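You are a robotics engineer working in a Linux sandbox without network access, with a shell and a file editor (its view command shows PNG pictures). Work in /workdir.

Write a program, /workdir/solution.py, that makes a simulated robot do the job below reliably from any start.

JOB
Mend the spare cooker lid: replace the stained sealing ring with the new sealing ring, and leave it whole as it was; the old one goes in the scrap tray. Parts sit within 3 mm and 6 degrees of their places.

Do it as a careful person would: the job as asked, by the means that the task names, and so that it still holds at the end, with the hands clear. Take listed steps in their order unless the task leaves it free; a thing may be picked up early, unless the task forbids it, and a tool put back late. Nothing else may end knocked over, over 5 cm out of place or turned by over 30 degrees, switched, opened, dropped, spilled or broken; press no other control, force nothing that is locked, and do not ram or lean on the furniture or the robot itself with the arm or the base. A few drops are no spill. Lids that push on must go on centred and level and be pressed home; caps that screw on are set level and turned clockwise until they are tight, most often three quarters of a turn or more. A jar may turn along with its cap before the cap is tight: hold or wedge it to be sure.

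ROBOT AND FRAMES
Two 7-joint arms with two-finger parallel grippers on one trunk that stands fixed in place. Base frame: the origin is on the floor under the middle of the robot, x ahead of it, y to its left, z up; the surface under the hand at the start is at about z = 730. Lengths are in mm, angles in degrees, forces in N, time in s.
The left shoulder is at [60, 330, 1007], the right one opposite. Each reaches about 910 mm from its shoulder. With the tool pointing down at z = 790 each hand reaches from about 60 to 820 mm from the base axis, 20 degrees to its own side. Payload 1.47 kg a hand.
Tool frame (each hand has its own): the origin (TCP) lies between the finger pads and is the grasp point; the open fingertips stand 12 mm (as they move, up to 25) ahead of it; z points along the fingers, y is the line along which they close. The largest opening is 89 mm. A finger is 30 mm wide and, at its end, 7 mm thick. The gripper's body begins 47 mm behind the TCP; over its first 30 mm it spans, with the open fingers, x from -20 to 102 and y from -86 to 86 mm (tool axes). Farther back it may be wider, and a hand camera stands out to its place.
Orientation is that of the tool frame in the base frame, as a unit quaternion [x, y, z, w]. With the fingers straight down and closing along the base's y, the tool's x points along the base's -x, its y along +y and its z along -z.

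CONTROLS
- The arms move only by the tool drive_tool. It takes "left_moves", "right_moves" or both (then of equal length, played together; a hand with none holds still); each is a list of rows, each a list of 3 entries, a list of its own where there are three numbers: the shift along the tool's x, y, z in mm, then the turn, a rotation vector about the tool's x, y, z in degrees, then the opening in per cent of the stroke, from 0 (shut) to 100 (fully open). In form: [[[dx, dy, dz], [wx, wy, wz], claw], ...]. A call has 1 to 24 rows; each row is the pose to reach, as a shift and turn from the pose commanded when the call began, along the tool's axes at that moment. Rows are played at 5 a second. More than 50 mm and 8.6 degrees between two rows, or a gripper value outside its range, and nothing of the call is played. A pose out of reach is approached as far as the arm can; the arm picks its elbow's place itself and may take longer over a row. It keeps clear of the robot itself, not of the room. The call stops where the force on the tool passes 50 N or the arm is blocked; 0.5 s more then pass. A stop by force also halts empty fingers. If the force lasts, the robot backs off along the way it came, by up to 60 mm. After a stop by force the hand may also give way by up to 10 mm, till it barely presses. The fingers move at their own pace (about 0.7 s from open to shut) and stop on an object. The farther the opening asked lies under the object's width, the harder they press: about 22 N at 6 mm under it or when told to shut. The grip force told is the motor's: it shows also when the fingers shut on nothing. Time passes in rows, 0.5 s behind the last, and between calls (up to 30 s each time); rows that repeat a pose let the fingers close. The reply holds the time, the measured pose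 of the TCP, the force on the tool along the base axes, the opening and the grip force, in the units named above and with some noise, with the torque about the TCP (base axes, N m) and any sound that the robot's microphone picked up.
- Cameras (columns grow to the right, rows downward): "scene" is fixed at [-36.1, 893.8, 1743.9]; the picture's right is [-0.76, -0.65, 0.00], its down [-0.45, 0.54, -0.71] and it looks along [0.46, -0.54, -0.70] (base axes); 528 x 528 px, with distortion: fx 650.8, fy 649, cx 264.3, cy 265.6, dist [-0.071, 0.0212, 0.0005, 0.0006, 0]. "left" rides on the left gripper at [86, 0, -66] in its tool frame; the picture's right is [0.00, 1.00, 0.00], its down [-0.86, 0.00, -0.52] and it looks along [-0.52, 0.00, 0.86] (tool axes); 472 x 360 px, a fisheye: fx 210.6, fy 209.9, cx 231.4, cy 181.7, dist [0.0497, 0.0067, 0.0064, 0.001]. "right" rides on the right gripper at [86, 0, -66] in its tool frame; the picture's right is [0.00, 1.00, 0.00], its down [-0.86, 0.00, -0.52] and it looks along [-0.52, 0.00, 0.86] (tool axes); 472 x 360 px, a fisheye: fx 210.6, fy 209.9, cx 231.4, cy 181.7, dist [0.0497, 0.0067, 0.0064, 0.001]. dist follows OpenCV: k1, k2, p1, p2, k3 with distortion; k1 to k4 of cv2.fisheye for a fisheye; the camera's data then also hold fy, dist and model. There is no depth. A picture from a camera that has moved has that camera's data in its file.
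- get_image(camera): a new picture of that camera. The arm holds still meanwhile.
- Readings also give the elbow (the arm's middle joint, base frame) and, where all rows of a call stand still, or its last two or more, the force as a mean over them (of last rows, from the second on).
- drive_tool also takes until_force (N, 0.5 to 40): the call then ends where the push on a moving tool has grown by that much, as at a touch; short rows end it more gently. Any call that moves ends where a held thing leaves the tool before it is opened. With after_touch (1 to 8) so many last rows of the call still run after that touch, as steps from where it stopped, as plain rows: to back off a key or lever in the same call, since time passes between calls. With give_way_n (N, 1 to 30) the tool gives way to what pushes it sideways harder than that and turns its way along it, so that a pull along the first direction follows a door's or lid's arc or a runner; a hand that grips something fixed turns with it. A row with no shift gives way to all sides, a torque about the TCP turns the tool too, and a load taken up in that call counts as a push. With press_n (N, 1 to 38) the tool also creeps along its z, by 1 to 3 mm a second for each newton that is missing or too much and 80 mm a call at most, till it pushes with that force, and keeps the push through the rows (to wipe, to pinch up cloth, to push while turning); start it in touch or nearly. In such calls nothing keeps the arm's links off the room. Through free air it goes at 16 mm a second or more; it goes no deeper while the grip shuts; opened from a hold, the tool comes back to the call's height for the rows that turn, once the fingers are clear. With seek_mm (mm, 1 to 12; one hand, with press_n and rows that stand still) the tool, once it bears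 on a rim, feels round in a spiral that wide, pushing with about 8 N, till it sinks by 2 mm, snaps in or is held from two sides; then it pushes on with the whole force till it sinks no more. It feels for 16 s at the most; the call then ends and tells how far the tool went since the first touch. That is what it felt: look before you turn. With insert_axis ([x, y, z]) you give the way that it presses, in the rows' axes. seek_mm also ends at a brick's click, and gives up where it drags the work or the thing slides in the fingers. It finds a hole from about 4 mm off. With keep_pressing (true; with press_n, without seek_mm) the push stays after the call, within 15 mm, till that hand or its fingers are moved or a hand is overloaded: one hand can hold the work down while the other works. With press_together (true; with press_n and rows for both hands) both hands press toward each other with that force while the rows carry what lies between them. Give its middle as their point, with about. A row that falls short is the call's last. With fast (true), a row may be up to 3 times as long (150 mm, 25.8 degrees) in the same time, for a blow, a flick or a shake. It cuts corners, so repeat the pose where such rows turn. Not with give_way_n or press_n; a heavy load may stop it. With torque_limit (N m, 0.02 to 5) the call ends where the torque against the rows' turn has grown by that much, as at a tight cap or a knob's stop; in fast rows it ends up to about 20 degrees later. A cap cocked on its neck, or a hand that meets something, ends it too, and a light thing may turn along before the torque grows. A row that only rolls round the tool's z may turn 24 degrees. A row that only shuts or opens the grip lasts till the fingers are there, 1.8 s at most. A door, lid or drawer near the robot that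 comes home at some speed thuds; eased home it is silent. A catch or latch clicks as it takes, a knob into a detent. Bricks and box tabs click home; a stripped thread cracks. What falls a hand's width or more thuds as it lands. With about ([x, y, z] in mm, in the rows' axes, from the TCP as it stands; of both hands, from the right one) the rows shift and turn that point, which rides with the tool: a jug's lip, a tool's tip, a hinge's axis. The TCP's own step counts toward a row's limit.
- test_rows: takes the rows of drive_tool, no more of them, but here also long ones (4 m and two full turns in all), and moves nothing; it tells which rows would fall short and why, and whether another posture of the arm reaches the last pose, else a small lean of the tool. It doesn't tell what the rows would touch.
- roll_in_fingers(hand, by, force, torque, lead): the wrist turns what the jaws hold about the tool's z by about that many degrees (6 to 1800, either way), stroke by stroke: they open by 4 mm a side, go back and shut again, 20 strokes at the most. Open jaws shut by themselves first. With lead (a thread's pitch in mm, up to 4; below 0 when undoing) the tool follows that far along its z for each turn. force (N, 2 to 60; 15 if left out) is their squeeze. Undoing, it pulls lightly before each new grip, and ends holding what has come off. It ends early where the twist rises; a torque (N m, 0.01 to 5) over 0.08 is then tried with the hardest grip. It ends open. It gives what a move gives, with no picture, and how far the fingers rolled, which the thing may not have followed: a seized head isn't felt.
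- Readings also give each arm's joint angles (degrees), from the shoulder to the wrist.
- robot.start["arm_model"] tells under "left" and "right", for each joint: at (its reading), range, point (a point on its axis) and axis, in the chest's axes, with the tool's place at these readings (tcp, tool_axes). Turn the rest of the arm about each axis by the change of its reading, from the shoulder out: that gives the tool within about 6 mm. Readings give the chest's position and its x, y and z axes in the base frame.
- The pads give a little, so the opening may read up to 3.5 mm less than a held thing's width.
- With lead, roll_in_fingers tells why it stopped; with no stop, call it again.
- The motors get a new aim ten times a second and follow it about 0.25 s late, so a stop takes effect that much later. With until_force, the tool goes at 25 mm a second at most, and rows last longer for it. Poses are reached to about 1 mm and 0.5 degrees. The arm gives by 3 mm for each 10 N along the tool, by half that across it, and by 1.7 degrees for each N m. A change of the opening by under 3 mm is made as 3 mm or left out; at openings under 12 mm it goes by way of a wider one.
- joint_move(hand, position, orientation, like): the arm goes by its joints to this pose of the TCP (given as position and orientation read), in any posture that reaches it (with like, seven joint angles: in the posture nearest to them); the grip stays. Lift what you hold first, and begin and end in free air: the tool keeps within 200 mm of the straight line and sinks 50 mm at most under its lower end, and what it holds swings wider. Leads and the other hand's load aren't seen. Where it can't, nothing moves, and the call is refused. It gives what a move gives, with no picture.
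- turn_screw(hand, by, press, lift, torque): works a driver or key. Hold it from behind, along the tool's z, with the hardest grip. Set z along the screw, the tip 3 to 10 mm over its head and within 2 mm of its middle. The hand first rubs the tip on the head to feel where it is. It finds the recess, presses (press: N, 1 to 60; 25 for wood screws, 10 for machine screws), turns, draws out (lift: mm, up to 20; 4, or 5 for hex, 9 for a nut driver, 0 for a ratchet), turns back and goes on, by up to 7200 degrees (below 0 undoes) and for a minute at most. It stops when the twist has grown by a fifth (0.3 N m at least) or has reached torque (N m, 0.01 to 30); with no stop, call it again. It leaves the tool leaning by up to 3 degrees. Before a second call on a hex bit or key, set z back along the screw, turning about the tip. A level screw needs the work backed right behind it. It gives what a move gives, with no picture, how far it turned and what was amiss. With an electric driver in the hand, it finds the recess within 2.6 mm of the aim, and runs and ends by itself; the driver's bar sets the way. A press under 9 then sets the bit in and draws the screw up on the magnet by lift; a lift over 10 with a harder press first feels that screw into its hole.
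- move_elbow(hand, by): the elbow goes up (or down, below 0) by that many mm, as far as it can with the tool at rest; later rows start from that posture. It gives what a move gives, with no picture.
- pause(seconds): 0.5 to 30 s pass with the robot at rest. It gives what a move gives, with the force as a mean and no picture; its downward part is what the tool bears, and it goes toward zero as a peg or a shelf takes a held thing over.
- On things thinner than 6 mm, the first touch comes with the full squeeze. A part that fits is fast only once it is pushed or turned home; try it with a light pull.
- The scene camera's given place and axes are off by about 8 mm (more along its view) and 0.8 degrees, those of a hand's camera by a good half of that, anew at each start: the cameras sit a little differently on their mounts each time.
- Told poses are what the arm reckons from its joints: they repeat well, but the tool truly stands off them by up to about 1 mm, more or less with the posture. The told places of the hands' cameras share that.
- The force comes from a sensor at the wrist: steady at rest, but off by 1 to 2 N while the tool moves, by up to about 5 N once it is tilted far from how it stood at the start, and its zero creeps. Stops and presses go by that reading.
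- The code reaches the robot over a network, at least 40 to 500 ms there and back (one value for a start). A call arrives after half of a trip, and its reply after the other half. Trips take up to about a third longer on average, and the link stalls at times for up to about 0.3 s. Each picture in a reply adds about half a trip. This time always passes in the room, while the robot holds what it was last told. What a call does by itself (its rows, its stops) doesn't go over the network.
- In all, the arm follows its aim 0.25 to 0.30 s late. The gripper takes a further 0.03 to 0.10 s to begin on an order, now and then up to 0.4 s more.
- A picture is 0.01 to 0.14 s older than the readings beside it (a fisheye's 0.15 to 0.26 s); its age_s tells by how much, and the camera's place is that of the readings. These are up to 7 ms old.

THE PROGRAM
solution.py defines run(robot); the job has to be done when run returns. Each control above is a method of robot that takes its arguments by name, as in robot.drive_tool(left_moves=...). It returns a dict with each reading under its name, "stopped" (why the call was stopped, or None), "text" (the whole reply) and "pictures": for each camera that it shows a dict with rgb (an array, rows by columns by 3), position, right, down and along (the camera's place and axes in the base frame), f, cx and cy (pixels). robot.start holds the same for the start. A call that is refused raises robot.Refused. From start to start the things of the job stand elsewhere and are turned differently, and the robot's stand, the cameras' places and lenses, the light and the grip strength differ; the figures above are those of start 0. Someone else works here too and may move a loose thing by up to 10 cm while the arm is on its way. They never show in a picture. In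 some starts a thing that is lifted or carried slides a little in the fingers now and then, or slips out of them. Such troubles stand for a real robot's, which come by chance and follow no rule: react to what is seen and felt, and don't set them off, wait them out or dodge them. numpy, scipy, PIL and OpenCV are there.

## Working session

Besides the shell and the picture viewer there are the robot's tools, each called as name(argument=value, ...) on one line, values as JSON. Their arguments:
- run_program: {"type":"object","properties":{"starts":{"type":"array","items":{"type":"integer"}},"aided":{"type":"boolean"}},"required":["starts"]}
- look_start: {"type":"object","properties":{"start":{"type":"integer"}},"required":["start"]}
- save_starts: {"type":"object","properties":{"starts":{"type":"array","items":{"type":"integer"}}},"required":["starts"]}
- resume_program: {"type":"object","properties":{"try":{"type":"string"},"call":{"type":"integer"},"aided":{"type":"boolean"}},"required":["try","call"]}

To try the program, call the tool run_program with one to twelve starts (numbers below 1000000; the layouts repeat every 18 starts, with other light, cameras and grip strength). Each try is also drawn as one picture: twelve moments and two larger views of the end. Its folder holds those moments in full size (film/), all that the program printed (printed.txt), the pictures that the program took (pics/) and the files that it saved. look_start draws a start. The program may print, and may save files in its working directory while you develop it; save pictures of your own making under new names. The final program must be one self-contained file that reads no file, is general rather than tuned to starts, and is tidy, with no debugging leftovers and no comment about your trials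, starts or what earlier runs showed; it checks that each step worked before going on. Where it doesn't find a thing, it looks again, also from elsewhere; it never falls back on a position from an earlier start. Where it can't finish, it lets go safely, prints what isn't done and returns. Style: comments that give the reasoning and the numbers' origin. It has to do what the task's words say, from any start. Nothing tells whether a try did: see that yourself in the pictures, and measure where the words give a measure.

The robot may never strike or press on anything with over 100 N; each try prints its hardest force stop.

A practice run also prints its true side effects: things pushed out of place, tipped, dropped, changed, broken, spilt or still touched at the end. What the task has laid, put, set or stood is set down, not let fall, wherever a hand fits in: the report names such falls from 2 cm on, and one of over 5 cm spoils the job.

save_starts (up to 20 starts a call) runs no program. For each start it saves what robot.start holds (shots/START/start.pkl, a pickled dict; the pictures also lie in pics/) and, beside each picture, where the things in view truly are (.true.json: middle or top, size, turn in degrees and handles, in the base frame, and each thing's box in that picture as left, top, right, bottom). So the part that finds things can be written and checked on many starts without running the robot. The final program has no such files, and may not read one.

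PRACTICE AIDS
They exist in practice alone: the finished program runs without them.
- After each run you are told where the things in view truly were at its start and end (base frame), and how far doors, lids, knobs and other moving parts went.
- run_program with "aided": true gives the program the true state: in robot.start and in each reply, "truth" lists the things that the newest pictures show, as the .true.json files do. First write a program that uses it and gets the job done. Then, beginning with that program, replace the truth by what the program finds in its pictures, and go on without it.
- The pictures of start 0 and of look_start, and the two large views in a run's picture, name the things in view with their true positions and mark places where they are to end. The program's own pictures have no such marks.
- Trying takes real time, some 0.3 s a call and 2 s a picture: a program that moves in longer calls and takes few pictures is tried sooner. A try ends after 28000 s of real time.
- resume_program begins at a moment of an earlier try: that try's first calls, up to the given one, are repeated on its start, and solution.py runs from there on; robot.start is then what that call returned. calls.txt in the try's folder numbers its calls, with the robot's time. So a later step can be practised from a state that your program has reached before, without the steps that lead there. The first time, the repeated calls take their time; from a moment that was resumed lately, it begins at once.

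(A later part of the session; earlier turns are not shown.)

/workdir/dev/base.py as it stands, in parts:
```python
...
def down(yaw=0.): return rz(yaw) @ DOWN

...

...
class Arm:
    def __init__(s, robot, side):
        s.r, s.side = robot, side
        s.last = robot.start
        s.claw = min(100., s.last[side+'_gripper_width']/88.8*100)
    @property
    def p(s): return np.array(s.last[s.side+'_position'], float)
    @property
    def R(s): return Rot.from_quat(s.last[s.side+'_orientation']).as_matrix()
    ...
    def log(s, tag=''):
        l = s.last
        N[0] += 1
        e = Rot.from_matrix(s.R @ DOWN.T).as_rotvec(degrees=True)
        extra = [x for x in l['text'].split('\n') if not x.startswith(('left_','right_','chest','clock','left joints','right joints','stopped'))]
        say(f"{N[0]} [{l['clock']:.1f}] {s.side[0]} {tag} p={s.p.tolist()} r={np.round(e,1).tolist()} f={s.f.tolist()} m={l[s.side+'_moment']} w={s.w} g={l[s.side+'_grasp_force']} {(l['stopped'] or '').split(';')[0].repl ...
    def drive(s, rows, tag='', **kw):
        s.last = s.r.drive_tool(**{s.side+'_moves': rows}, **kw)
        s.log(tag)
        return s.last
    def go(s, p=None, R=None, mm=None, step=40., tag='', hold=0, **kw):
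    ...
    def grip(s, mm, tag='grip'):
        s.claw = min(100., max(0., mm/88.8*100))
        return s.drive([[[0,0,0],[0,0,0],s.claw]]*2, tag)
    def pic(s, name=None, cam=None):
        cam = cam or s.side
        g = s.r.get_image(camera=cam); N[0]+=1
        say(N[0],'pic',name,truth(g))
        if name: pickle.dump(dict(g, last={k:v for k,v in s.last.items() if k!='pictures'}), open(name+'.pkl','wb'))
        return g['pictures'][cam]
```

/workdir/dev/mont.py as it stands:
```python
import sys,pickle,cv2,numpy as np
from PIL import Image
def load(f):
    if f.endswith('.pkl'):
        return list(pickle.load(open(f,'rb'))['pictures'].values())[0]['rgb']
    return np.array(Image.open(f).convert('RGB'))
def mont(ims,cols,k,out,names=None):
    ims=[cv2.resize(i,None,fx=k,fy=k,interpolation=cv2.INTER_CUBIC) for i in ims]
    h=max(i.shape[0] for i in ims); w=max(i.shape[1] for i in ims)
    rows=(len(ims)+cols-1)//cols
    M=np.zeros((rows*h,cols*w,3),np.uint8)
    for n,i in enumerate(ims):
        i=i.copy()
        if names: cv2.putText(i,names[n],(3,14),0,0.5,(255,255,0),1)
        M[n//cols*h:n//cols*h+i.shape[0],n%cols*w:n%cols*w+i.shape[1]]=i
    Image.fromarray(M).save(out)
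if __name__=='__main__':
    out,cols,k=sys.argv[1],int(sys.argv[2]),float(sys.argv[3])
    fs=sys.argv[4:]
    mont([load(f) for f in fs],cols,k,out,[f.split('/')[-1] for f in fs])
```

run_program(starts=[0], aided=true)

```text
start 0: the program ran to its end; ended at 51 s after 36 calls; force stops 0; side effects: cl cap is still touched; picture: runs/004_start0/film.png
truly, at the start (base frame, mm): new sealing ring middle [512.0, 322.0, 738.0], turned 60.0 degrees; liner plate middle [600.0, 40.0, 814.0], turned -90.0 degrees; liner retaining cap middle [600.0, 40.0, 833.0], turned -90.0 degrees; vent shield middle [600.0, 96.0, 817.0], turned -90.0 degrees; float valve cap middle [640.0, 0.0, 815.0], turned -90.0 degrees; stained sealing ring middle [600.0, 40.0, 796.0], turned -90.0 degrees; scrap top [625.0, -281.0, 734.0], turned -83.0 degrees; spare cooker lid middle [600.0, 40.0, 787.0], turned -90.0 degrees
truly, at the end (base frame, mm): new sealing ring middle [512.0, 322.0, 738.0], turned 60.0 degrees; liner plate middle [600.0, 41.0, 814.0], turned -90.0 degrees; liner retaining cap middle [600.0, 41.0, 833.0], turned -90.0 degrees; vent shield middle [600.0, 97.0, 817.0], turned -90.0 degrees; float valve cap middle [640.0, 0.0, 860.0], turned -90.0 degrees; stained sealing ring middle [600.0, 41.0, 796.0], turned -90.0 degrees; scrap top [625.0, -281.0, 734.0], turned -83.0 degrees; spare cooker lid middle [600.0, 41.0, 787.0], turned -90.0 degrees; leaflet middle [883.0, 64.0, 863.0], turned -91.0 degrees; scrap tray middle [625.0, -281.0, 740.0], turned -83.0 degrees
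```

```bash
cd /workdir; R=$(ls -d runs/*|tail -1); cat $R/log.txt; python3 dev/mont.py v/a.png 2 1.5 $R/b{1,2,3,4}.pkl
```

```text
1 [1.9] l  p=[399.6, 380.0, 1040.4] r=[-0.2, -0.1, 0.0] f=[0.1, 0.1, -0.1] m=[0.0, 0.02, -0.01] w=88.8 g=0.0  
2 [4.1] r  p=[400.2, -100.4, 799.9] r=[-0.1, 0.1, 0.0] f=[0.3, 0.2, -0.2] m=[-0.04, 0.02, -0.01] w=88.8 g=0.0  
3 [5.5] r  p=[399.8, -99.9, 762.1] r=[0.0, 0.0, 0.0] f=[-0.2, -0.3, -0.3] m=[0.05, -0.03, 0.0] w=88.8 g=0.1  
4 [8.6] r touch 88.8 p=[400.0, -99.4, 742.8] r=[0.0, 0.0, 0.0] f=[0.2, -0.1, 0.4] m=[0.0, 0.02, 0.02] w=88.8 g=0.2 stopped in row 12 (right hand): the force on the tool changed by as much as was asked; the commanded pose now lies on the row's line, as far along as the tool got ["stopped in row 12 (right hand): the force on the tool changed by as much as was asked; the commanded pose now lies on the row's line, as far along as the tool got"]
5 [10.0] r  p=[400.0, -100.7, 762.0] r=[0.0, 0.0, 0.0] f=[0.1, -0.1, -0.2] m=[0.01, 0.01, 0.0] w=60.0 g=0.0  
6 [12.1] r touch 60 p=[399.9, -100.0, 751.5] r=[0.0, 0.0, 0.0] f=[0.0, -0.1, 0.1] m=[0.02, -0.01, 0.01] w=60.0 g=0.0 stopped in row 8 (right hand): the force on the tool changed by as much as was asked; the commanded pose now lies on the row's line, as far along as the tool got ["stopped in row 8 (right hand): the force on the tool changed by as much as was asked; the commanded pose now lies on the row's line, as far along as the tool got"]
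7 [13.6] r  p=[399.5, -100.2, 762.0] r=[0.0, 0.0, 0.0] f=[0.0, -0.2, 0.0] m=[0.03, -0.01, 0.0] w=40.0 g=0.0  
8 [15.3] r touch 40 p=[400.1, -99.8, 754.5] r=[0.0, 0.0, 0.0] f=[-0.1, -0.1, 0.0] m=[0.0, -0.04, 0.01] w=40.0 g=0.1 stopped in row 6 (right hand): the force on the tool changed by as much as was asked; the commanded pose now lies on the row's line, as far along as the tool got ["stopped in row 6 (right hand): the force on the tool changed by as much as was asked; the commanded pose now lies on the row's line, as far along as the tool got"]
9 [16.8] r  p=[399.8, -100.2, 761.8] r=[0.0, 0.0, 0.0] f=[0.2, 0.0, -0.2] m=[-0.01, 0.03, 0.0] w=30.0 g=0.0  
10 [18.5] r touch 30 p=[400.1, -99.7, 755.2] r=[0.0, 0.0, 0.0] f=[-0.1, -0.1, 0.6] m=[0.02, -0.05, 0.01] w=30.0 g=0.1 stopped in row 5 (right hand): the force on the tool changed by as much as was asked; the commanded pose now lies on the row's line, as far along as the tool got ["stopped in row 5 (right hand): the force on the tool changed by as much as was asked; the commanded pose now lies on the row's line, as far along as the tool got"]
11 [19.9] r  p=[399.7, -99.7, 761.6] r=[0.0, 0.0, 0.0] f=[-0.1, 0.0, -0.1] m=[0.01, -0.03, 0.0] w=19.9 g=0.0  
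12 [21.6] r touch 20 p=[400.5, -99.7, 755.9] r=[0.0, 0.0, 0.0] f=[-0.3, 0.0, 0.2] m=[0.0, -0.05, 0.01] w=19.9 g=0.0 stopped in row 6 (right hand): the force on the tool changed by as much as was asked; the commanded pose now lies on the row's line, as far along as the tool got ["stopped in row 6 (right hand): the force on the tool changed by as much as was asked; the commanded pose now lies on the row's line, as far along as the tool got"]
13 [23.1] r  p=[399.4, -100.5, 761.6] r=[0.0, 0.0, 0.0] f=[0.3, -0.1, -0.4] m=[0.01, 0.04, 0.0] w=10.0 g=0.1  
14 [24.8] r touch 10 p=[400.0, -100.1, 755.5] r=[0.0, -0.1, 0.0] f=[0.2, 0.0, 0.4] m=[0.01, 0.0, 0.0] w=10.0 g=0.1 stopped in row 6 (right hand): the force on the tool changed by as much as was asked; the commanded pose now lies on the row's line, as far along as the tool got ["stopped in row 6 (right hand): the force on the tool changed by as much as was asked; the commanded pose now lies on the row's line, as far along as the tool got"]
15 [26.2] r  p=[399.6, -100.3, 761.9] r=[0.0, 0.0, 0.0] f=[0.1, -0.1, 0.0] m=[0.01, 0.01, 0.0] w=0.0 g=17.4  
16 [28.0] r touch 0 p=[399.9, -100.5, 754.8] r=[0.0, 0.0, 0.0] f=[0.0, 0.0, 0.1] m=[0.0, -0.02, 0.01] w=0.0 g=17.2 stopped in row 6 (right hand): the force on the tool changed by as much as was asked; the commanded pose now lies on the row's line, as far along as the tool got ["stopped in row 6 (right hand): the force on the tool changed by as much as was asked; the commanded pose now lies on the row's line, as far along as the tool got"]
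17 [29.4] r  p=[399.4, -100.1, 899.6] r=[0.1, -0.2, 0.0] f=[-0.1, -0.2, 0.0] m=[0.03, -0.01, 0.0] w=36.0 g=0.0  
18 [31.8] r  p=[640.6, -0.2, 879.0] r=[-0.1, 0.2, 0.0] f=[-0.1, -0.2, 0.3] m=[0.04, -0.02, 0.01] w=36.0 g=0.0  
19 pic b0 [('new seali', [512.0, 322.0, 738.0], 60.0, 0), ('liner pla', [600.0, 40.0, 814.0], -90.0, 0), ('liner ret', [600.0, 40.0, 833.0], -90.0, 0), ('vent shie', [600.0, 96.0, 817.0], -90.0, 0), ('float val', [640.0, 0.0, 815.0], -90.0, 0), ('stained s', [600.0, 40.0, 796.0], -90.0, 0), ('spare coo', [600.0, 40.0, 787.0], -90.0, 0)]
20 [34.8] r  p=[639.7, 0.8, 835.3] r=[-0.1, 0.2, 0.0] f=[0.2, 0.3, 0.1] m=[-0.05, 0.03, 0.01] w=36.0 g=0.1  
21 pic b1 [('new seali', [512.0, 322.0, 738.0], 60.0, 0), ('liner pla', [600.0, 40.0, 814.0], -90.0, 0), ('liner ret', [600.0, 40.0, 833.0], -90.0, 0), ('vent shie', [600.0, 96.0, 817.0], -90.0, 0), ('float val', [640.0, 0.0, 815.0], -90.0, 0), ('stained s', [600.0, 40.0, 796.0], -90.0, 0), ('spare coo', [600.0, 40.0, 787.0], -90.0, 0)]
22 [36.4] r grip p=[639.9, 0.4, 835.4] r=[-0.2, 0.2, 0.0] f=[0.2, -0.8, 0.4] m=[-0.06, -0.02, 0.0] w=16.1 g=21.8  
23 pic b2 [('new seali', [512.0, 322.0, 738.0], 60.0, 0), ('liner pla', [600.0, 40.0, 814.0], -90.0, 0), ('liner ret', [600.0, 40.0, 833.0], -90.0, 0), ('vent shie', [600.0, 96.0, 817.0], -90.0, 0), ('float val', [640.0, 1.0, 815.0], -90.0, 0), ('stained s', [600.0, 40.0, 796.0], -90.0, 0), ('spare coo', [600.0, 40.0, 787.0], -90.0, 0)]
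24 [37.8] r pull p=[639.9, 0.4, 835.4] r=[-0.1, 0.2, 0.0] f=[0.7, 0.2, -2.2] m=[-0.06, -0.05, 0.0] w=16.1 g=22.4  
25 [39.0] r pull p=[639.7, 0.2, 838.5] r=[0.0, 0.0, 0.0] f=[0.4, 0.1, 0.3] m=[0.01, 0.0, 0.01] w=16.1 g=22.4  ['heard: pop']
26 [40.3] r pull p=[639.8, -0.0, 839.7] r=[0.0, 0.0, 0.0] f=[0.0, 0.0, 0.1] m=[0.01, 0.01, 0.01] w=16.1 g=21.8  
27 [41.5] r pull p=[639.6, 0.2, 840.9] r=[0.0, 0.0, 0.0] f=[0.0, -0.2, 0.2] m=[0.03, -0.01, 0.01] w=16.1 g=21.7  
28 [42.8] r pull p=[639.8, 0.1, 842.7] r=[0.0, 0.0, 0.0] f=[0.2, 0.1, -0.3] m=[-0.01, 0.02, 0.0] w=16.1 g=21.8  
29 [44.0] r pull p=[639.6, -0.0, 844.2] r=[0.0, 0.0, 0.0] f=[0.1, -0.1, 0.0] m=[0.02, 0.01, 0.01] w=16.1 g=22.0  
30 [45.3] r pull p=[640.2, 0.7, 845.6] r=[0.0, 0.0, 0.0] f=[0.0, -0.2, 0.1] m=[0.02, -0.01, 0.0] w=16.1 g=21.3  
31 [46.5] r pull p=[640.0, 0.3, 847.6] r=[0.0, 0.0, 0.0] f=[-0.3, -0.2, 0.0] m=[0.02, -0.05, 0.0] w=16.1 g=22.3  
32 [47.8] r pull p=[639.9, 0.4, 848.6] r=[0.0, 0.0, 0.0] f=[-0.2, -0.3, 0.2] m=[0.04, -0.04, 0.0] w=16.1 g=22.5  
33 [49.0] r pull p=[640.0, 0.5, 850.6] r=[0.0, 0.0, 0.0] f=[-0.1, -0.2, -0.2] m=[0.03, -0.03, 0.0] w=16.1 g=22.0  
34 pic b3 [('new seali', [512.0, 322.0, 738.0], 60.0, 0), ('liner pla', [600.0, 41.0, 814.0], -90.0, 0), ('liner ret', [600.0, 41.0, 833.0], -90.0, 0), ('vent shie', [600.0, 97.0, 817.0], -90.0, 0), ('float val', [640.0, 1.0, 831.0], -90.0, 0), ('stained s', [600.0, 41.0, 796.0], -90.0, 0), ('spare coo', [600.0, 41.0, 787.0], -90.0, 0)]
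35 [50.4] r  p=[639.6, -0.6, 879.7] r=[0.0, 0.0, 0.0] f=[0.0, 0.2, 0.2] m=[-0.03, -0.01, 0.01] w=16.1 g=21.7  
36 pic b4 [('new seali', [512.0, 322.0, 738.0], 60.0, 0), ('liner pla', [600.0, 41.0, 814.0], -90.0, 0), ('liner ret', [600.0, 41.0, 833.0], -90.0, 0), ('vent shie', [600.0, 97.0, 817.0], -90.0, 0), ('float val', [640.0, 0.0, 860.0], -90.0, 0), ('stained s', [600.0, 41.0, 796.0], -90.0, 0), ('spare coo', [600.0, 41.0, 787.0], -90.0, 0)]
```

```bash
cd /workdir; python3 - <<'EOF'
s=open('dev/base.py').read()
s=s.replace("'left joints','right joints'))]","'left joints','right joints','stopped'))]")
s=s.replace("{l['stopped'] or ''}","{(l['stopped'] or '').split(';')[0].replace('the force on the tool changed by as much as was asked','TOUCH')}")
s=s.replace("[(t['name'][:9],t.get('centre'),t['yaw'],t.get('tilt')) for t in g.get('truth',[]) if t['name'][:5] not in ('scrap','leafl')]","truth(g)")
s=s.replace("class Arm:","""SHORT={'new sealing ring':'new','liner plate':'plate','liner retaining cap':'black','vent shield':'vent','float valve cap':'orange','stained sealing ring':'old','spare cooker lid':'lid'}
def truth(g):
    return ' '.join(f"{SHORT[t['name']]}:{','.join(str(int(v)) for v in t['centre'])}/{int(t['yaw'])}/{t['tilt']}" for t in g.get('truth',[]) if t['name'] in SHORT)
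class Arm:""")
open('dev/base.py','w').write(s)
EOF
cat dev/base.py > solution.py; cat >> solution.py <<'EOF'

def run(robot):
    T = {t['name']: t for t in robot.start['truth']}
    c = np.array(T['liner plate']['centre'], float)
    L, Rr = Arm(robot,'left'), Arm(robot,'right')
    L.go([400, 380, 1040], down())
    Rr.last = L.last
    A = Rr
    for name,dia,z0,park in (('float valve cap',16,807,(400,-120)),('vent shield',30,807,(400,-40)),('liner retaining cap',26,823,(400,40))):
        o = np.array(T[name]['centre'], float)
        A.go([o[0],o[1],885], down(), mm=dia+16, hold=2)
        A.go([o[0],o[1],z0+28], down(), hold=2, until_force=5)
        A.grip(0)
        for k in range(6):
            A.drive([[[0,0,-1.],[0,0,0],0]]*3, tag='pull')
            if 'pop' in A.last['text']: break
        A.go([o[0],o[1],890], down(), hold=2)
        A.pic('c_'+name[:4])
        A.go([park[0],park[1],890], down())
        A.go([park[0],park[1],768], down())
        A.go([park[0],park[1],750], down(), until_force=2, step=2)
        A.grip(dia+12)
        A.go([park[0],park[1],890], down())
    A.go([c[0]+60,c[1],880], down(), mm=88.8, hold=2); A.pic('c0')
    A.go([c[0]-20,c[1],880], down(), mm=88.8, hold=2); A.pic('c1')
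    A.go([c[0],c[1],880], down(), mm=50, hold=2)
    A.go([c[0],c[1],835], down(), hold=2, until_force=5)
    A.grip(0); A.pic('c2')
    for k in range(4):
        A.drive([[[0,0,-1.5],[0,0,0],0]]*3, tag='pull')
    A.go([c[0],c[1],890], down(), hold=2); A.pic('c3')
    A.go([400,-290,890], down(), hold=2); A.pic('c4')
    A.go([400,-290,775], down())
    A.go([400,-290,750], down(), until_force=2, step=2)
    A.grip(50)
    A.go([400,-290,890], down(), mm=88.8)
    A.go([460,-290,860], down()); A.pic('c5')
    A.go([460,-40,890], down()); A.pic('c6')
    A.go([c[0]+60,c[1],880], down(), hold=2); A.pic('c7')
    A.go([c[0]-20,c[1],880], down(), hold=2); A.pic('c8')
    A.go([c[0]-70,c[1],860], down(), hold=2); A.pic('c9')
    A.go([c[0]-100,c[1]-200,1000], down()); A.pic('c10','scene')
EOF
```

```text
(no output)
```

run_program(starts=[0], aided=true)

```text
start 0: the program ran to its end; ended at 104 s after 69 calls; force stops 0; side effects: none; picture: runs/005_start0/film.png
truly, at the start (base frame, mm): new sealing ring middle [512.0, 322.0, 738.0], turned 60.0 degrees; liner plate middle [600.0, 40.0, 814.0], turned -90.0 degrees; liner retaining cap middle [600.0, 40.0, 833.0], turned -90.0 degrees; vent shield middle [600.0, 96.0, 817.0], turned -90.0 degrees; float valve cap middle [640.0, 0.0, 815.0], turned -90.0 degrees; stained sealing ring middle [600.0, 40.0, 796.0], turned -90.0 degrees; scrap top [625.0, -281.0, 734.0], turned -83.0 degrees; spare cooker lid middle [600.0, 40.0, 787.0], turned -90.0 degrees
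truly, at the end (base frame, mm): new sealing ring middle [512.0, 322.0, 738.0], turned 60.0 degrees; liner plate middle [401.0, -290.0, 740.0], turned -90.0 degrees; liner retaining cap middle [401.0, 40.0, 740.0], turned -90.0 degrees; vent shield middle [399.0, -40.0, 739.0], turned -90.0 degrees; float valve cap middle [401.0, -120.0, 738.0], turned -90.0 degrees; stained sealing ring middle [600.0, 40.0, 796.0], turned -90.0 degrees; scrap top [625.0, -281.0, 734.0], turned -83.0 degrees; spare cooker lid middle [600.0, 40.0, 787.0], turned -90.0 degrees; scrap tray middle [625.0, -281.0, 740.0], turned -83.0 degrees
```

```bash
cd /workdir; R=$(ls -d runs/*|tail -1); echo $R; grep -E 'pull|pic|TOUCH|grip|heard|stop' $R/log.txt | sed 's/r=\[[^]]*\] //'; python3 dev/mont.py v/a.png 2 2 $R/c{0,7,8,9}.pkl;  python3 dev/mont.py v/b.png 3 1.3 $R/c{_floa,_vent,_line,3,5,6}.pkl
```

```text
runs/005_start0
4 [9.2] r grip p=[639.9, -0.4, 835.2] f=[1.1, -1.8, 0.2] m=[0.05, 0.02, 0.01] w=16.1 g=21.9  
5 [11.2] r pull p=[639.9, -0.4, 835.2] f=[0.6, -0.3, -1.7] m=[0.04, -0.04, 0.03] w=16.1 g=22.0  
6 [13.3] r pull p=[640.4, 0.1, 837.3] f=[-0.3, -0.5, -0.1] m=[0.06, -0.04, 0.0] w=16.1 g=21.8  ['heard: pop']
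8 pic c_floa new:512,322,738/60/0 plate:600,40,814/-90/0 black:600,40,833/-90/0 vent:600,96,817/-90/0 orange:640,0,870/-90/0 old:600,40,796/-90/0 lid:600,40,787/-90/0
11 [20.6] r  p=[400.8, -120.1, 757.3] f=[0.1, 0.0, 0.2] m=[0.01, 0.0, 0.01] w=16.1 g=21.9 stopped in row 8 (right hand): TOUCH 
12 [21.9] r grip p=[400.8, -120.1, 757.3] f=[0.1, -0.1, -0.1] m=[0.01, 0.01, 0.01] w=28.1 g=0.1  
16 [30.6] r grip p=[600.5, 95.8, 834.7] f=[0.2, 0.3, 0.2] m=[-0.04, -0.02, 0.0] w=30.0 g=21.9  
17 [32.6] r pull p=[600.5, 95.8, 834.7] f=[0.7, 0.9, -1.9] m=[-0.01, -0.05, -0.01] w=30.0 g=21.8  
18 [34.7] r pull p=[600.7, 95.6, 836.6] f=[-0.3, 0.0, 0.1] m=[0.0, -0.05, 0.01] w=30.0 g=22.4  ['heard: pop']
20 pic c_vent new:512,322,738/60/0 plate:600,40,814/-90/0 black:600,40,833/-90/0 vent:598,97,872/-89/0 orange:401,-120,738/-90/0 old:600,40,796/-90/0 lid:600,40,787/-90/0
23 [42.1] r  p=[399.8, -40.3, 757.1] f=[0.2, 0.4, 0.4] m=[-0.05, 0.01, 0.01] w=30.0 g=22.3 stopped in row 8 (right hand): TOUCH 
24 [43.4] r grip p=[399.8, -40.4, 757.0] f=[-0.1, 0.3, 0.1] m=[-0.04, -0.02, 0.01] w=42.0 g=0.0  
28 [51.0] r grip p=[599.5, 40.0, 850.9] f=[0.0, -0.7, 0.5] m=[0.02, 0.01, 0.0] w=25.9 g=22.2  
29 [53.1] r pull p=[599.5, 40.0, 850.9] f=[1.2, 0.3, -1.8] m=[0.05, 0.0, 0.0] w=25.9 g=21.4  
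30 [55.1] r pull p=[600.0, 40.0, 852.3] f=[-0.1, -0.3, 0.4] m=[0.05, -0.02, 0.01] w=25.9 g=22.2  ['heard: pop']
32 pic c_line new:512,322,738/60/0 plate:600,40,814/-90/0 black:600,40,872/-90/0 vent:399,-40,739/-90/0 orange:401,-120,738/-90/0 old:600,40,796/-90/0 lid:600,40,787/-90/0
35 [62.6] r  p=[400.3, 39.5, 757.3] f=[0.0, 0.0, 0.4] m=[0.0, -0.02, 0.01] w=25.9 g=22.1 stopped in row 8 (right hand): TOUCH 
36 [63.9] r grip p=[400.3, 39.5, 757.3] f=[-0.2, 0.1, 0.3] m=[-0.02, -0.03, 0.01] w=37.9 g=0.1  
39 pic c0 new:512,322,738/60/0 plate:600,40,814/-90/0 black:401,40,740/-90/0 vent:399,-40,739/-90/0 orange:401,-120,738/-90/0 old:600,40,796/-90/0 lid:600,40,787/-90/0
41 pic c1 new:512,322,738/60/0 plate:600,40,814/-90/0 black:401,40,740/-90/0 vent:399,-40,739/-90/0 orange:401,-120,738/-90/0 old:600,40,796/-90/0 lid:600,40,787/-90/0
44 [75.3] r grip p=[600.1, 40.2, 835.1] f=[0.2, 0.3, 0.3] m=[-0.01, 0.0, 0.01] w=34.0 g=22.1  
45 pic c2 new:512,322,738/60/0 plate:600,41,814/-90/0 black:401,40,740/-90/0 vent:399,-40,739/-90/0 orange:401,-120,738/-90/0 old:600,40,796/-90/0 lid:600,40,787/-90/0
46 [76.8] r pull p=[600.5, 40.1, 836.3] f=[-0.2, 0.2, -0.8] m=[-0.03, -0.04, 0.0] w=34.0 g=21.7  
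47 [78.1] r pull p=[600.1, 40.2, 838.2] f=[0.1, -0.2, -0.9] m=[0.02, 0.01, 0.0] w=34.0 g=22.0  
48 [79.3] r pull p=[600.2, 40.2, 839.6] f=[0.0, -0.1, -1.0] m=[0.02, 0.0, 0.0] w=34.0 g=22.4  
49 [80.6] r pull p=[600.2, 40.0, 841.1] f=[-0.2, 0.0, -1.1] m=[0.0, -0.04, 0.01] w=34.0 g=21.8  
51 pic c3 new:512,322,738/60/0 plate:600,41,869/-90/0 black:401,40,740/-90/0 vent:399,-40,739/-90/0 orange:401,-120,738/-90/0 old:600,40,796/-90/0 lid:600,40,787/-90/0
53 pic c4 new:512,322,738/60/0 plate:400,-289,869/-90/0 black:401,40,740/-90/0 vent:399,-40,739/-90/0 orange:401,-120,738/-90/0 old:600,40,796/-90/0 lid:600,40,787/-90/0
55 [89.4] r  p=[400.7, -290.1, 760.5] f=[-0.2, -0.1, -0.7] m=[0.02, -0.04, 0.01] w=34.0 g=22.1 stopped in row 10 (right hand): TOUCH 
56 [90.6] r grip p=[400.6, -290.1, 760.4] f=[-0.2, -0.1, 0.3] m=[0.02, -0.03, 0.01] w=50.4 g=0.1  
59 pic c5 new:512,322,738/60/0 plate:401,-290,740/-90/0 black:401,40,740/-90/0 vent:399,-40,739/-90/0 orange:401,-120,738/-90/0 old:600,40,796/-90/0 lid:600,40,787/-90/0
61 pic c6 new:512,322,738/60/0 plate:401,-290,740/-90/0 black:401,40,740/-90/0 vent:399,-40,739/-90/0 orange:401,-120,738/-90/0 old:600,40,796/-90/0 lid:600,40,787/-90/0
63 pic c7 new:512,322,738/60/0 plate:401,-290,740/-90/0 black:401,40,740/-90/0 vent:399,-40,739/-90/0 orange:401,-120,738/-90/0 old:600,40,796/-90/0 lid:600,40,787/-90/0
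65 pic c8 new:512,322,738/60/0 plate:401,-290,740/-90/0 black:401,40,740/-90/0 vent:399,-40,739/-90/0 orange:401,-120,738/-90/0 old:600,40,796/-90/0 lid:600,40,787/-90/0
67 pic c9 new:512,322,738/60/0 plate:401,-290,740/-90/0 black:401,40,740/-90/0 vent:399,-40,739/-90/0 orange:401,-120,738/-90/0 old:600,40,796/-90/0 lid:600,40,787/-90/0
69 pic c10 new:512,322,738/60/0 plate:401,-290,740/-90/0 black:401,40,740/-90/0 vent:399,-40,739/-90/0 orange:401,-120,738/-90/0 old:600,40,796/-90/0 lid:600,40,787/-90/0
```

View /workdir/v/a.png

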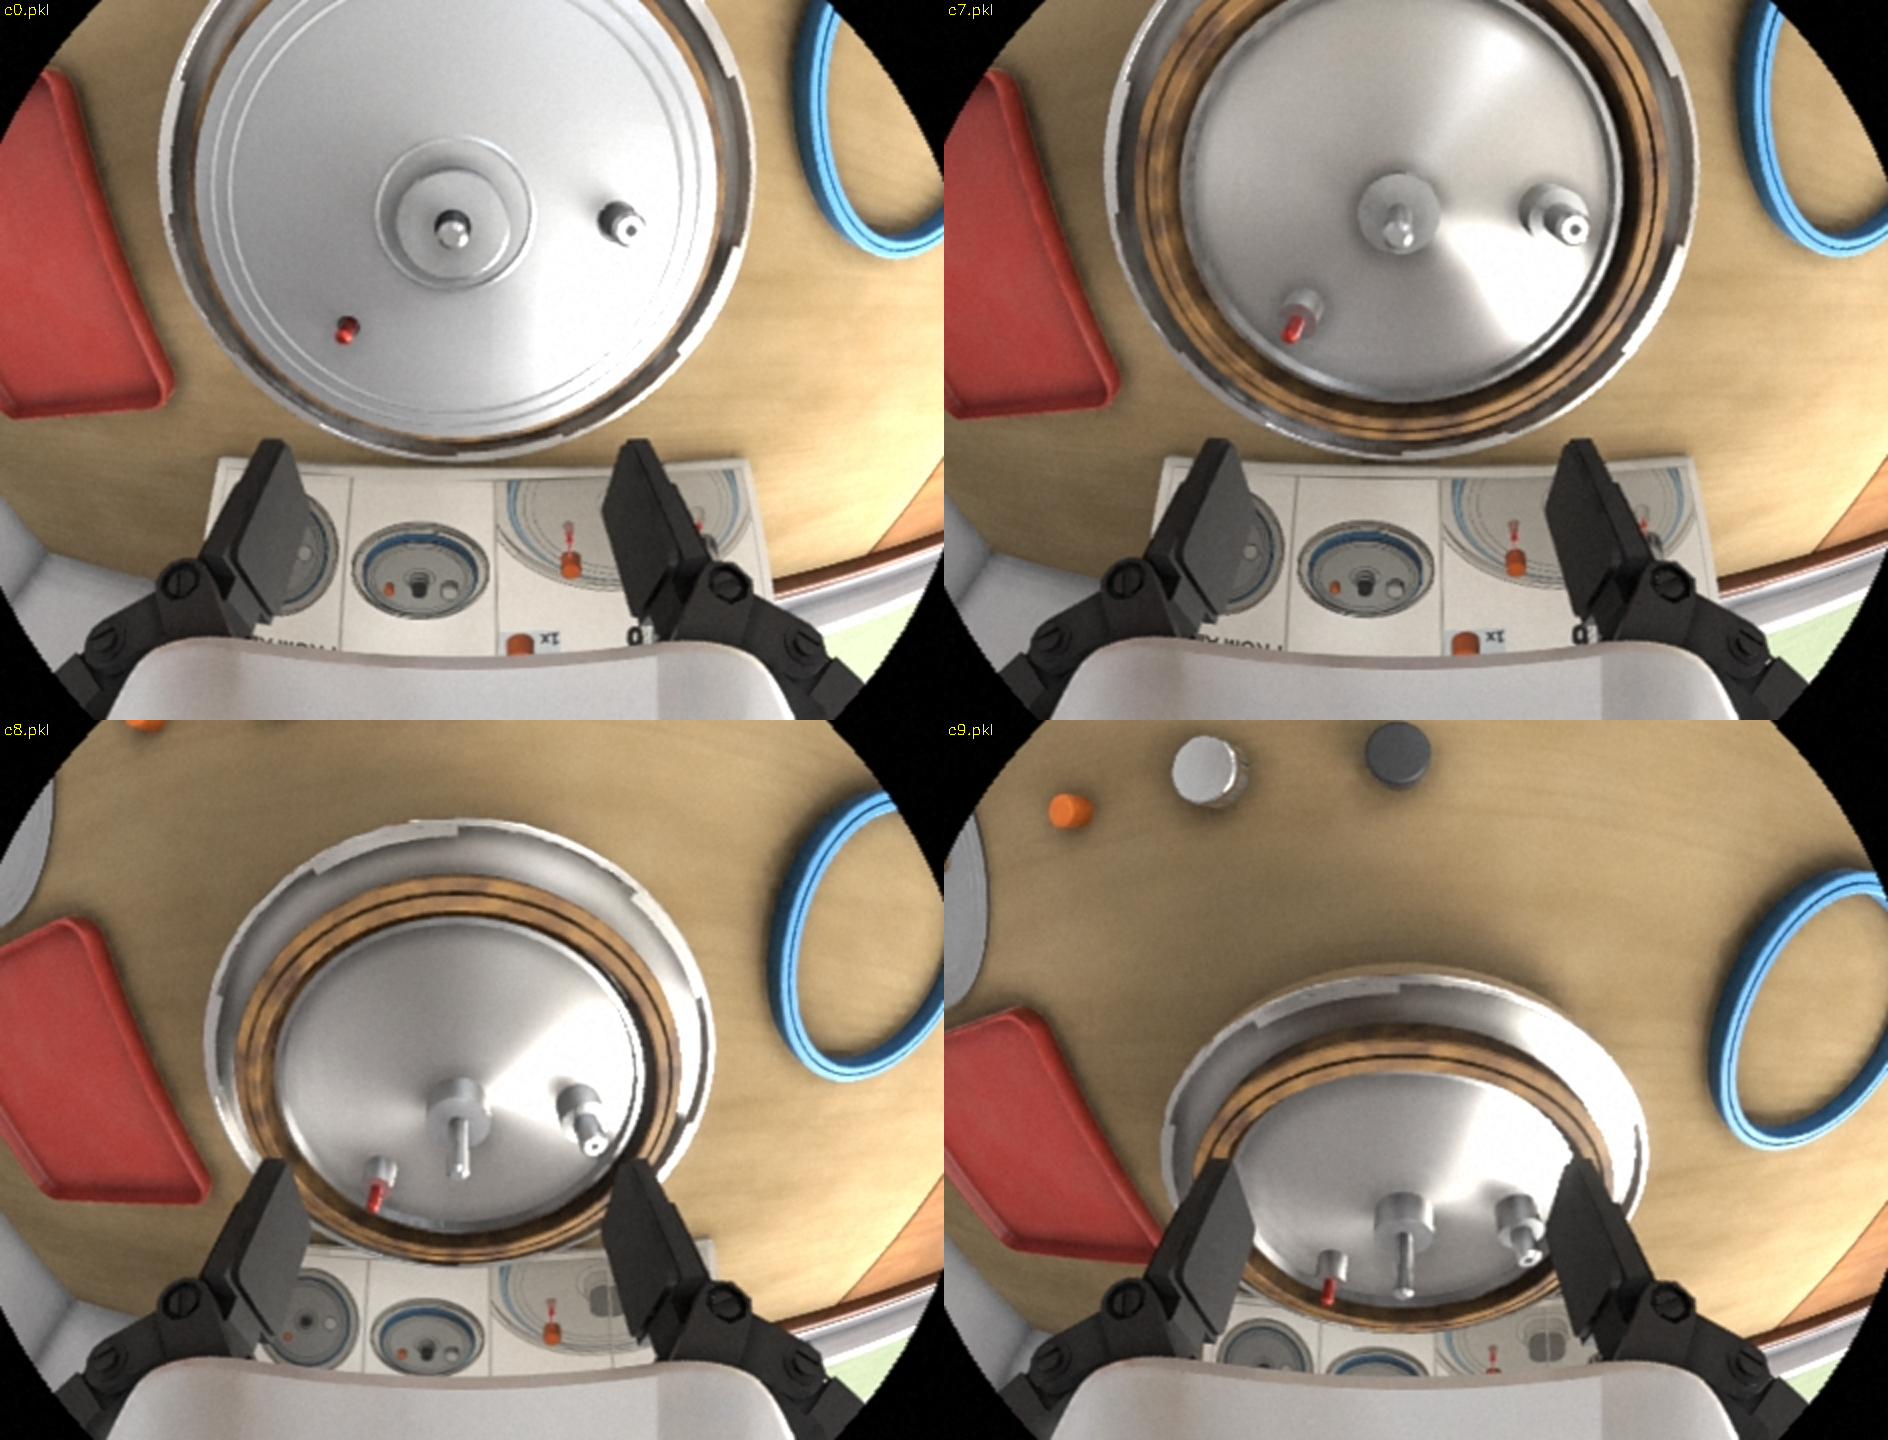

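View /workdir/v/b.png

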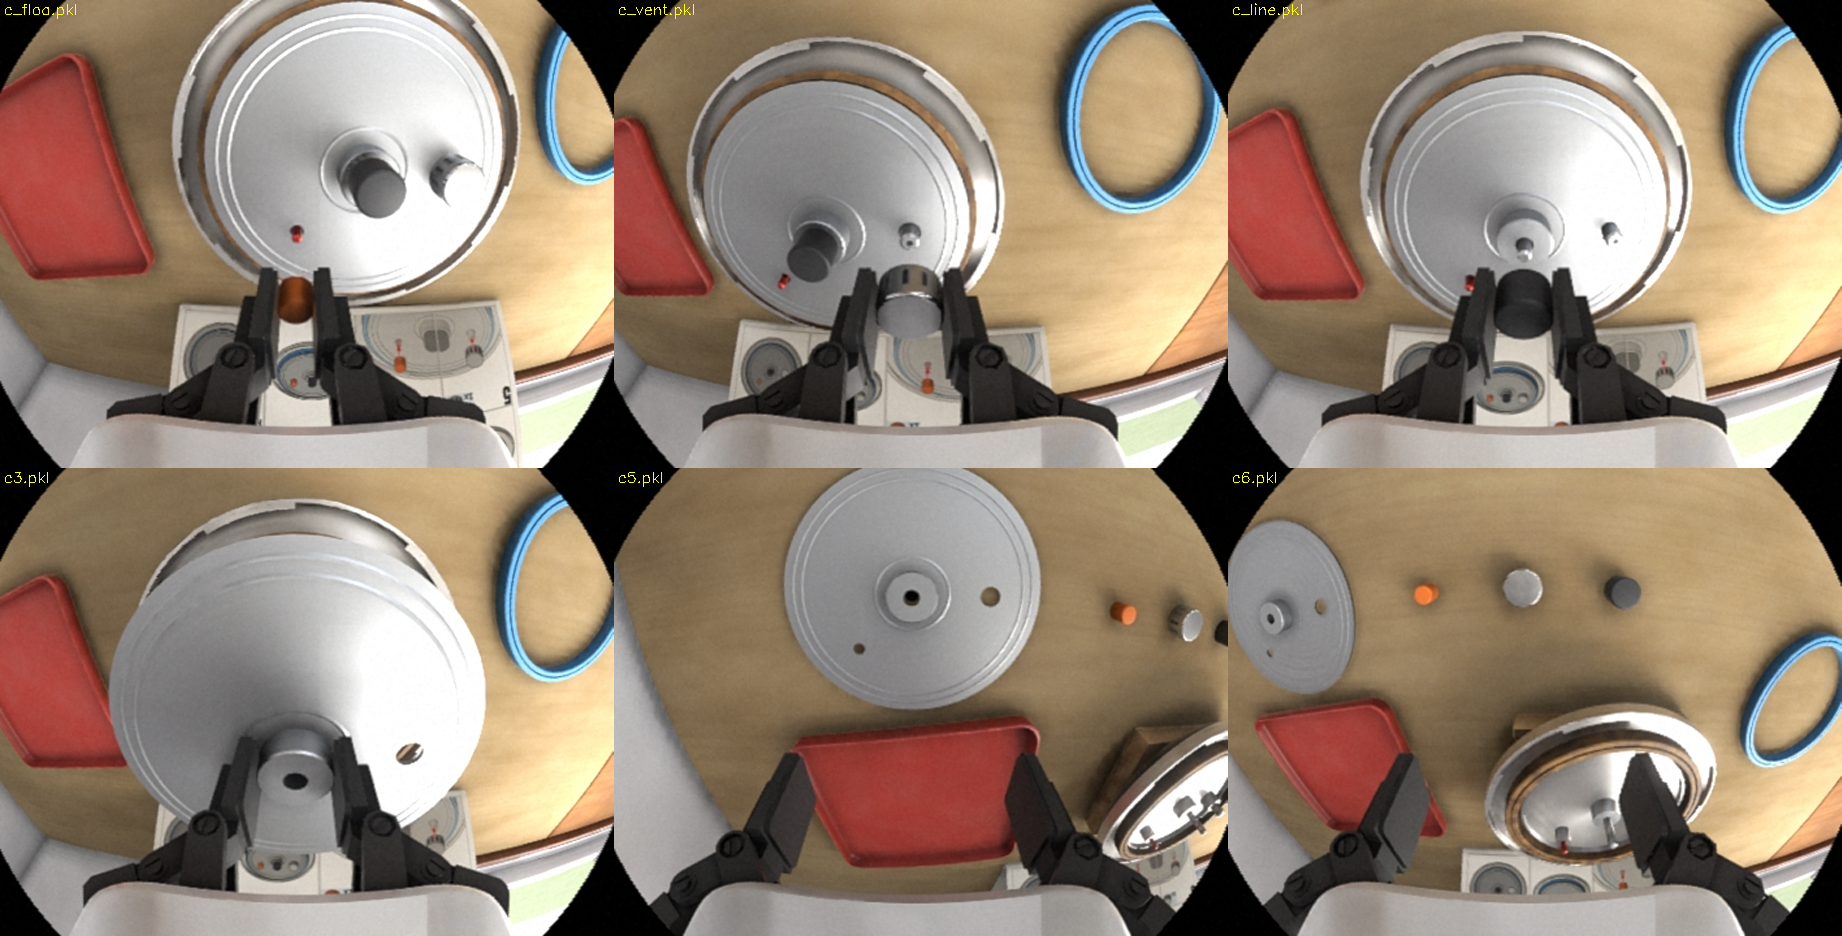

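```bash
cd /workdir; cat > dev/geo.py <<'EOF'
import numpy as np, cv2, pickle
from scipy.spatial.transform import Rotation as Rot
from scipy.optimize import least_squares
from scipy.ndimage import map_coordinates
class View:
    def __init__(s,pic):
        s.pic=pic; s.rgb=pic['rgb']; s.img=cv2.GaussianBlur(s.rgb.astype(np.float32),(0,0),0.6)
        s.c=np.array(pic['position'],float)
        M=np.array([pic['right'],pic['down'],pic['along']],float).T
        u,_,vt=np.linalg.svd(M); s.M=u@vt
    def pose(s,e):
        return s.c+s.M@e[:3], s.M@Rot.from_rotvec(e[3:6],degrees=True).as_matrix()
    def proj(s,P,e=np.zeros(6)):
        c,M=s.pose(e); q=(np.asarray(P,float)-c)@M; p=s.pic; k=p['dist']
        r=np.hypot(q[...,0],q[...,1])+1e-9; t=np.arctan2(r,q[...,2]); t2=t*t
        d=t*(1+t2*(k[0]+t2*(k[1]+t2*(k[2]+t2*k[3]))))/r
        return np.stack([p['f']*d*q[...,0]+p['cx'],p['fy']*d*q[...,1]+p['cy']],-1)
    def sample(s,uv):
        return np.stack([map_coordinates(s.img[...,i],[uv[...,1],uv[...,0]],order=1,mode='nearest') for i in range(3)],-1)
def load(f):
    d=pickle.load(open(f,'rb')); return View(list(d['pictures'].values())[0])
def circ(c,r,a): return np.stack([c[0]+r*np.cos(a),c[1]+r*np.sin(a),c[2]+0*a],-1)
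def edges(v,e,c,r,rng,n=90):
    a=np.linspace(0,2*np.pi,n,endpoint=False)
    p=v.proj(circ(c,r,a),e); t=v.proj(circ(c,r,a+.01),e)-p; nn=np.stack([t[:,1],-t[:,0]],-1); nn/=np.linalg.norm(nn,axis=1)[:,None]
    o=v.proj(circ(c,r+.5,a),e)-p; nn*=np.sign((nn*o).sum(1))[:,None]
    s=np.arange(-rng,rng+.01,.25); S=v.sample(p[:,None]+s[None,:,None]*nn[:,None])
    return a,p,nn,s,S
EOF
cat > dev/m1.py <<'EOF'
import sys; sys.path.insert(0,'dev')
from geo import *
from PIL import Image
V=[load(f'runs/003_start0/a{i}.pkl') for i in (0,1,2,3,5,9,10)]
e=np.zeros(6); C=np.array([600,40,807.])
for rng in (10,5,3,2):
    obs=[]
    for v in V:
        a,p,nn,s,S=edges(v,e,C,94,rng)
        g=-np.gradient(S[...,2],axis=1); i=g.argmax(1)
        ok=(g.max(1)>5)&(p[:,0]>5)&(p[:,0]<467)&(p[:,1]>5)&(p[:,1]<300)&(i>0)&(i<len(s)-1)
        obs.append((a[ok],(p+s[i][:,None]*nn)[ok],nn[ok]))
    def res(x): return np.concatenate([((v.proj(circ(C,94,a),x)-q)*n).sum(1) for v,(a,q,n) in zip(V,obs)])
    r=least_squares(res,e,loss='cauchy',f_scale=.4); e=r.x
    print(np.round(e,2),np.median(abs(r.fun)),len(r.fun))
np.save('dev/e0.npy',e)
# radial profiles: show unrolled picture at given height
def top(v,z,c,half,k):
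    g=np.arange(-half,half,1/k); X,Y=np.meshgrid(c[0]+g,c[1]+g,indexing='ij')
    return v.sample(v.proj(np.stack([X,Y,z+0*X],-1),e)).astype(np.uint8)
def side(v,c,x,half,z0,z1,k):
    Z,Y=np.meshgrid(np.arange(z1,z0,-1/k),c[1]+np.arange(-half,half,1/k),indexing='ij')
    im=np.ascontiguousarray(v.sample(v.proj(np.stack([x+0*Z,Y,Z],-1),e)).astype(np.uint8))
    for z in range(int(z0),int(z1),10):
        y=int((z1-z)*k); cv2.line(im,(0,y),(40,y),(255,255,0)); cv2.putText(im,str(z),(0,y),0,.4,(255,255,0))
    for yy in range(-half,half,5):
        x_=int((yy+half)*k); cv2.line(im,(x_,0),(x_,12 if yy%10 else 24),(255,255,0))
    return im
v=load('runs/005_start0/c9.pkl')
Image.fromarray(np.hstack([side(v,[600,40],600,25,770,850,8),side(v,[600,96],600,25,770,850,8),side(v,[640,0],640,25,770,850,8)])).save('v/a.png')
EOF
python3 dev/m1.py
```

```text
[ 3.31  0.52 -2.71  0.18  0.27  0.12] 0.37261401162897134 466
[ 3.18  0.4  -2.69  0.14  0.29  0.13] 0.2981096065339182 456
[ 3.09  0.4  -2.72  0.14  0.31  0.13] 0.26564378137717903 438
[ 3.    0.41 -2.67  0.15  0.34  0.14] 0.26187931234980094 415
```

View /workdir/v/a.png

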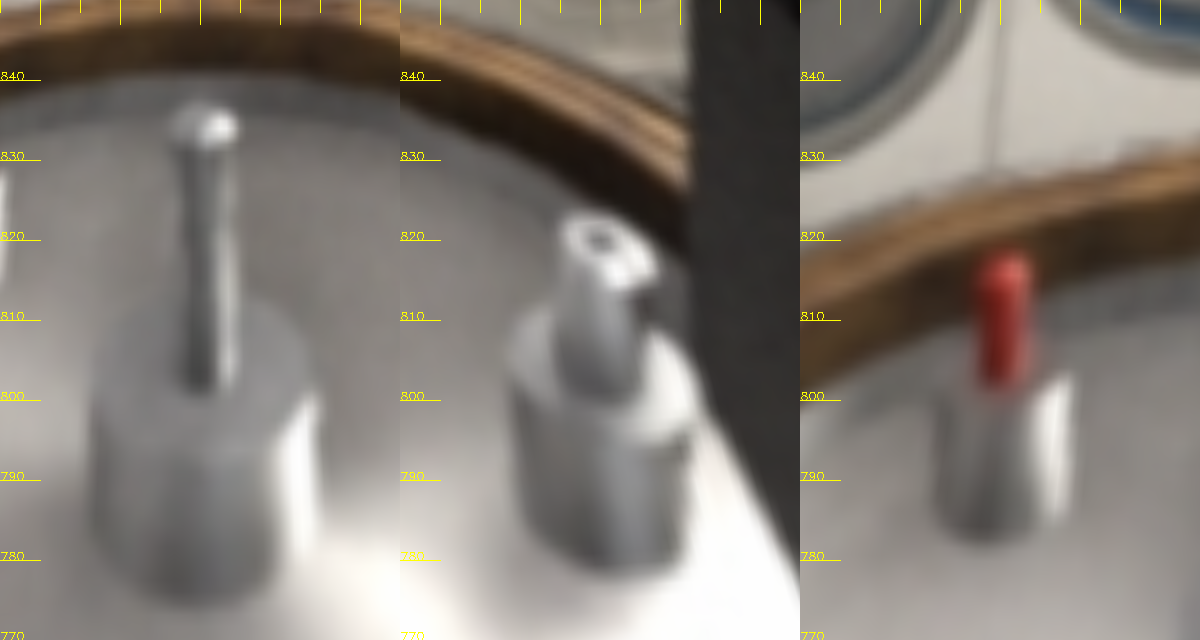

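```bash
cd /workdir; cat > dev/m2.py <<'EOF'
import sys; sys.path.insert(0,'dev')
from geo import *
from PIL import Image
e=np.load('dev/e0.npy')
def rzmap(V,c,rr,zz,k=10):
    a=np.linspace(0,2*np.pi,120,endpoint=False)
    out=np.zeros((len(zz),len(rr)))
    for i,z in enumerate(zz):
        G=[]
        for v in V:
            P=np.stack([c[0]+rr[None]*np.cos(a)[:,None],c[1]+rr[None]*np.sin(a)[:,None],z+0*rr[None]*a[:,None]],-1)
            uv=v.proj(P,e); S=np.log(v.sample(uv)+20)
            ok=((uv[...,1]<215)&(uv[...,1]>3)&(uv[...,0]>20)&(uv[...,0]<450)).all(1)
            G.append(np.gradient(S,axis=1)[ok])
        out[i]=np.linalg.norm(np.median(np.concatenate(G),0),axis=-1)
    im=cv2.resize((np.clip(out/out.max(),0,1)**.6*255).astype(np.uint8),None,fx=k/2,fy=k/2,interpolation=cv2.INTER_CUBIC); im=np.dstack([im]*3).copy()
    for z in range(int(zz[-1]),int(zz[0]),4):
        y=int((zz[0]-z+.25)*k); cv2.line(im,(0,y),(20,y),(255,255,0)); cv2.putText(im,str(z),(20,y+4),0,.4,(255,255,0))
    for r in range(int(rr[0]),int(rr[-1]),4):
        x=int((r-rr[0]+.25)*k); cv2.line(im,(x,0),(x,10),(255,255,0)); cv2.putText(im,str(r),(x-8,22),0,.4,(255,255,0))
    from scipy.ndimage import maximum_filter
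    for i,j in zip(*np.nonzero((maximum_filter(out,7)==out)&(out>out.max()*.12))): print(rr[j],zz[i],round(out[i,j],3))
    return im
V=[load(f'runs/005_start0/c{i}.pkl') for i in (7,8,9,6)]
Image.fromarray(rzmap(V,[600,40],np.arange(72,128,.5),np.arange(812,780,-.5),16)).save('v/a.png')
EOF
python3 dev/m2.py
cat dev/base.py > solution.py; cat >> solution.py <<'EOF'

def run(robot):
    c = np.array([600,40,807.])
    L, Rr = Arm(robot,'left'), Arm(robot,'right')
    A = Rr
    A.go([c[0],c[1]-93,880], down(), mm=30, hold=2); A.pic('d0')
    A.go([c[0],c[1]-93,812], down(), hold=2, until_force=3); A.pic('d1')
    A.go(A.p+[0,0,1.5], down(), hold=1)
    A.grip(0); A.pic('d2')
    for k in range(5):
        A.drive([[[0,0,-3],[0,0,0],0]]*3, tag='pull'); A.pic()
    A.go([c[0],c[1]-93,890], down(), hold=2); A.pic('d3'); A.pic('d3s','scene')
    A.go([625,-281-93+4,890], down(), hold=2); A.pic('d4')
    A.go([625,-281-93+4,785], down(), hold=2); A.pic('d5')
    A.go([625,-281-93+4,755], down(), until_force=2, step=2); A.pic('d6')
    A.grip(22); A.pic('d7')
    A.go([625,-281-93+4,900], down()); A.pic('d8')
    A.go([c[0]+60,c[1],880], down(), mm=88.8, hold=2); A.pic('d9')
    A.go([c[0]-20,c[1],880], down(), hold=2); A.pic('d10')
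    A.go([c[0]-70,c[1],860], down(), hold=2); A.pic('d11')
    A.go([c[0]-100,c[1]-300,1000], down())
    L.last=A.last; A=L
    n=np.array([512,322.])
    A.go([n[0]+50,n[1],900], down(), mm=88.8, hold=2); A.pic('e0')
    A.go([n[0],n[1]+93,800], down(), mm=34, hold=2); A.pic('e1')
    A.go([n[0],n[1]+93,764], down(), hold=2, until_force=3)
    A.grip(0); A.pic('e2')
    A.go([n[0],n[1]+93,890], down(), hold=2); A.pic('e3')
    A.go([c[0],c[1]+93,890], down(), hold=2); A.pic('e4')
    A.go([c[0],c[1]+93,842], down(), hold=2); A.pic('e5')
    A.go([c[0],c[1]+93,812], down(), until_force=4, step=2); A.pic('e6')
    A.grip(24); A.pic('e7')
    A.go([c[0],c[1]+93,890], down(), hold=2)
    A.go([c[0]+60,c[1],880], down(), mm=88.8, hold=2); A.pic('e8')
EOF
```

```text
87.5 812.0 0.045
89.5 812.0 0.065
93.0 812.0 0.067
108.0 812.0 0.04
95.0 810.5 0.058
91.0 810.0 0.068
84.0 809.0 0.105
110.5 808.5 0.052
79.5 804.5 0.056
93.0 804.5 0.275
95.0 804.5 0.266
113.5 804.0 0.044
99.5 803.5 0.113
88.0 802.5 0.189
77.5 797.0 0.039
113.5 797.0 0.074
91.5 796.5 0.109
98.0 796.5 0.097
100.5 796.0 0.093
85.0 795.5 0.324
116.5 795.0 0.099
120.0 795.0 0.158
90.0 792.5 0.044
94.5 792.5 0.101
87.0 791.0 0.179
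111.5 787.5 0.04
86.5 786.0 0.078
99.5 786.0 0.102
83.5 785.0 0.119
91.5 784.0 0.145
```

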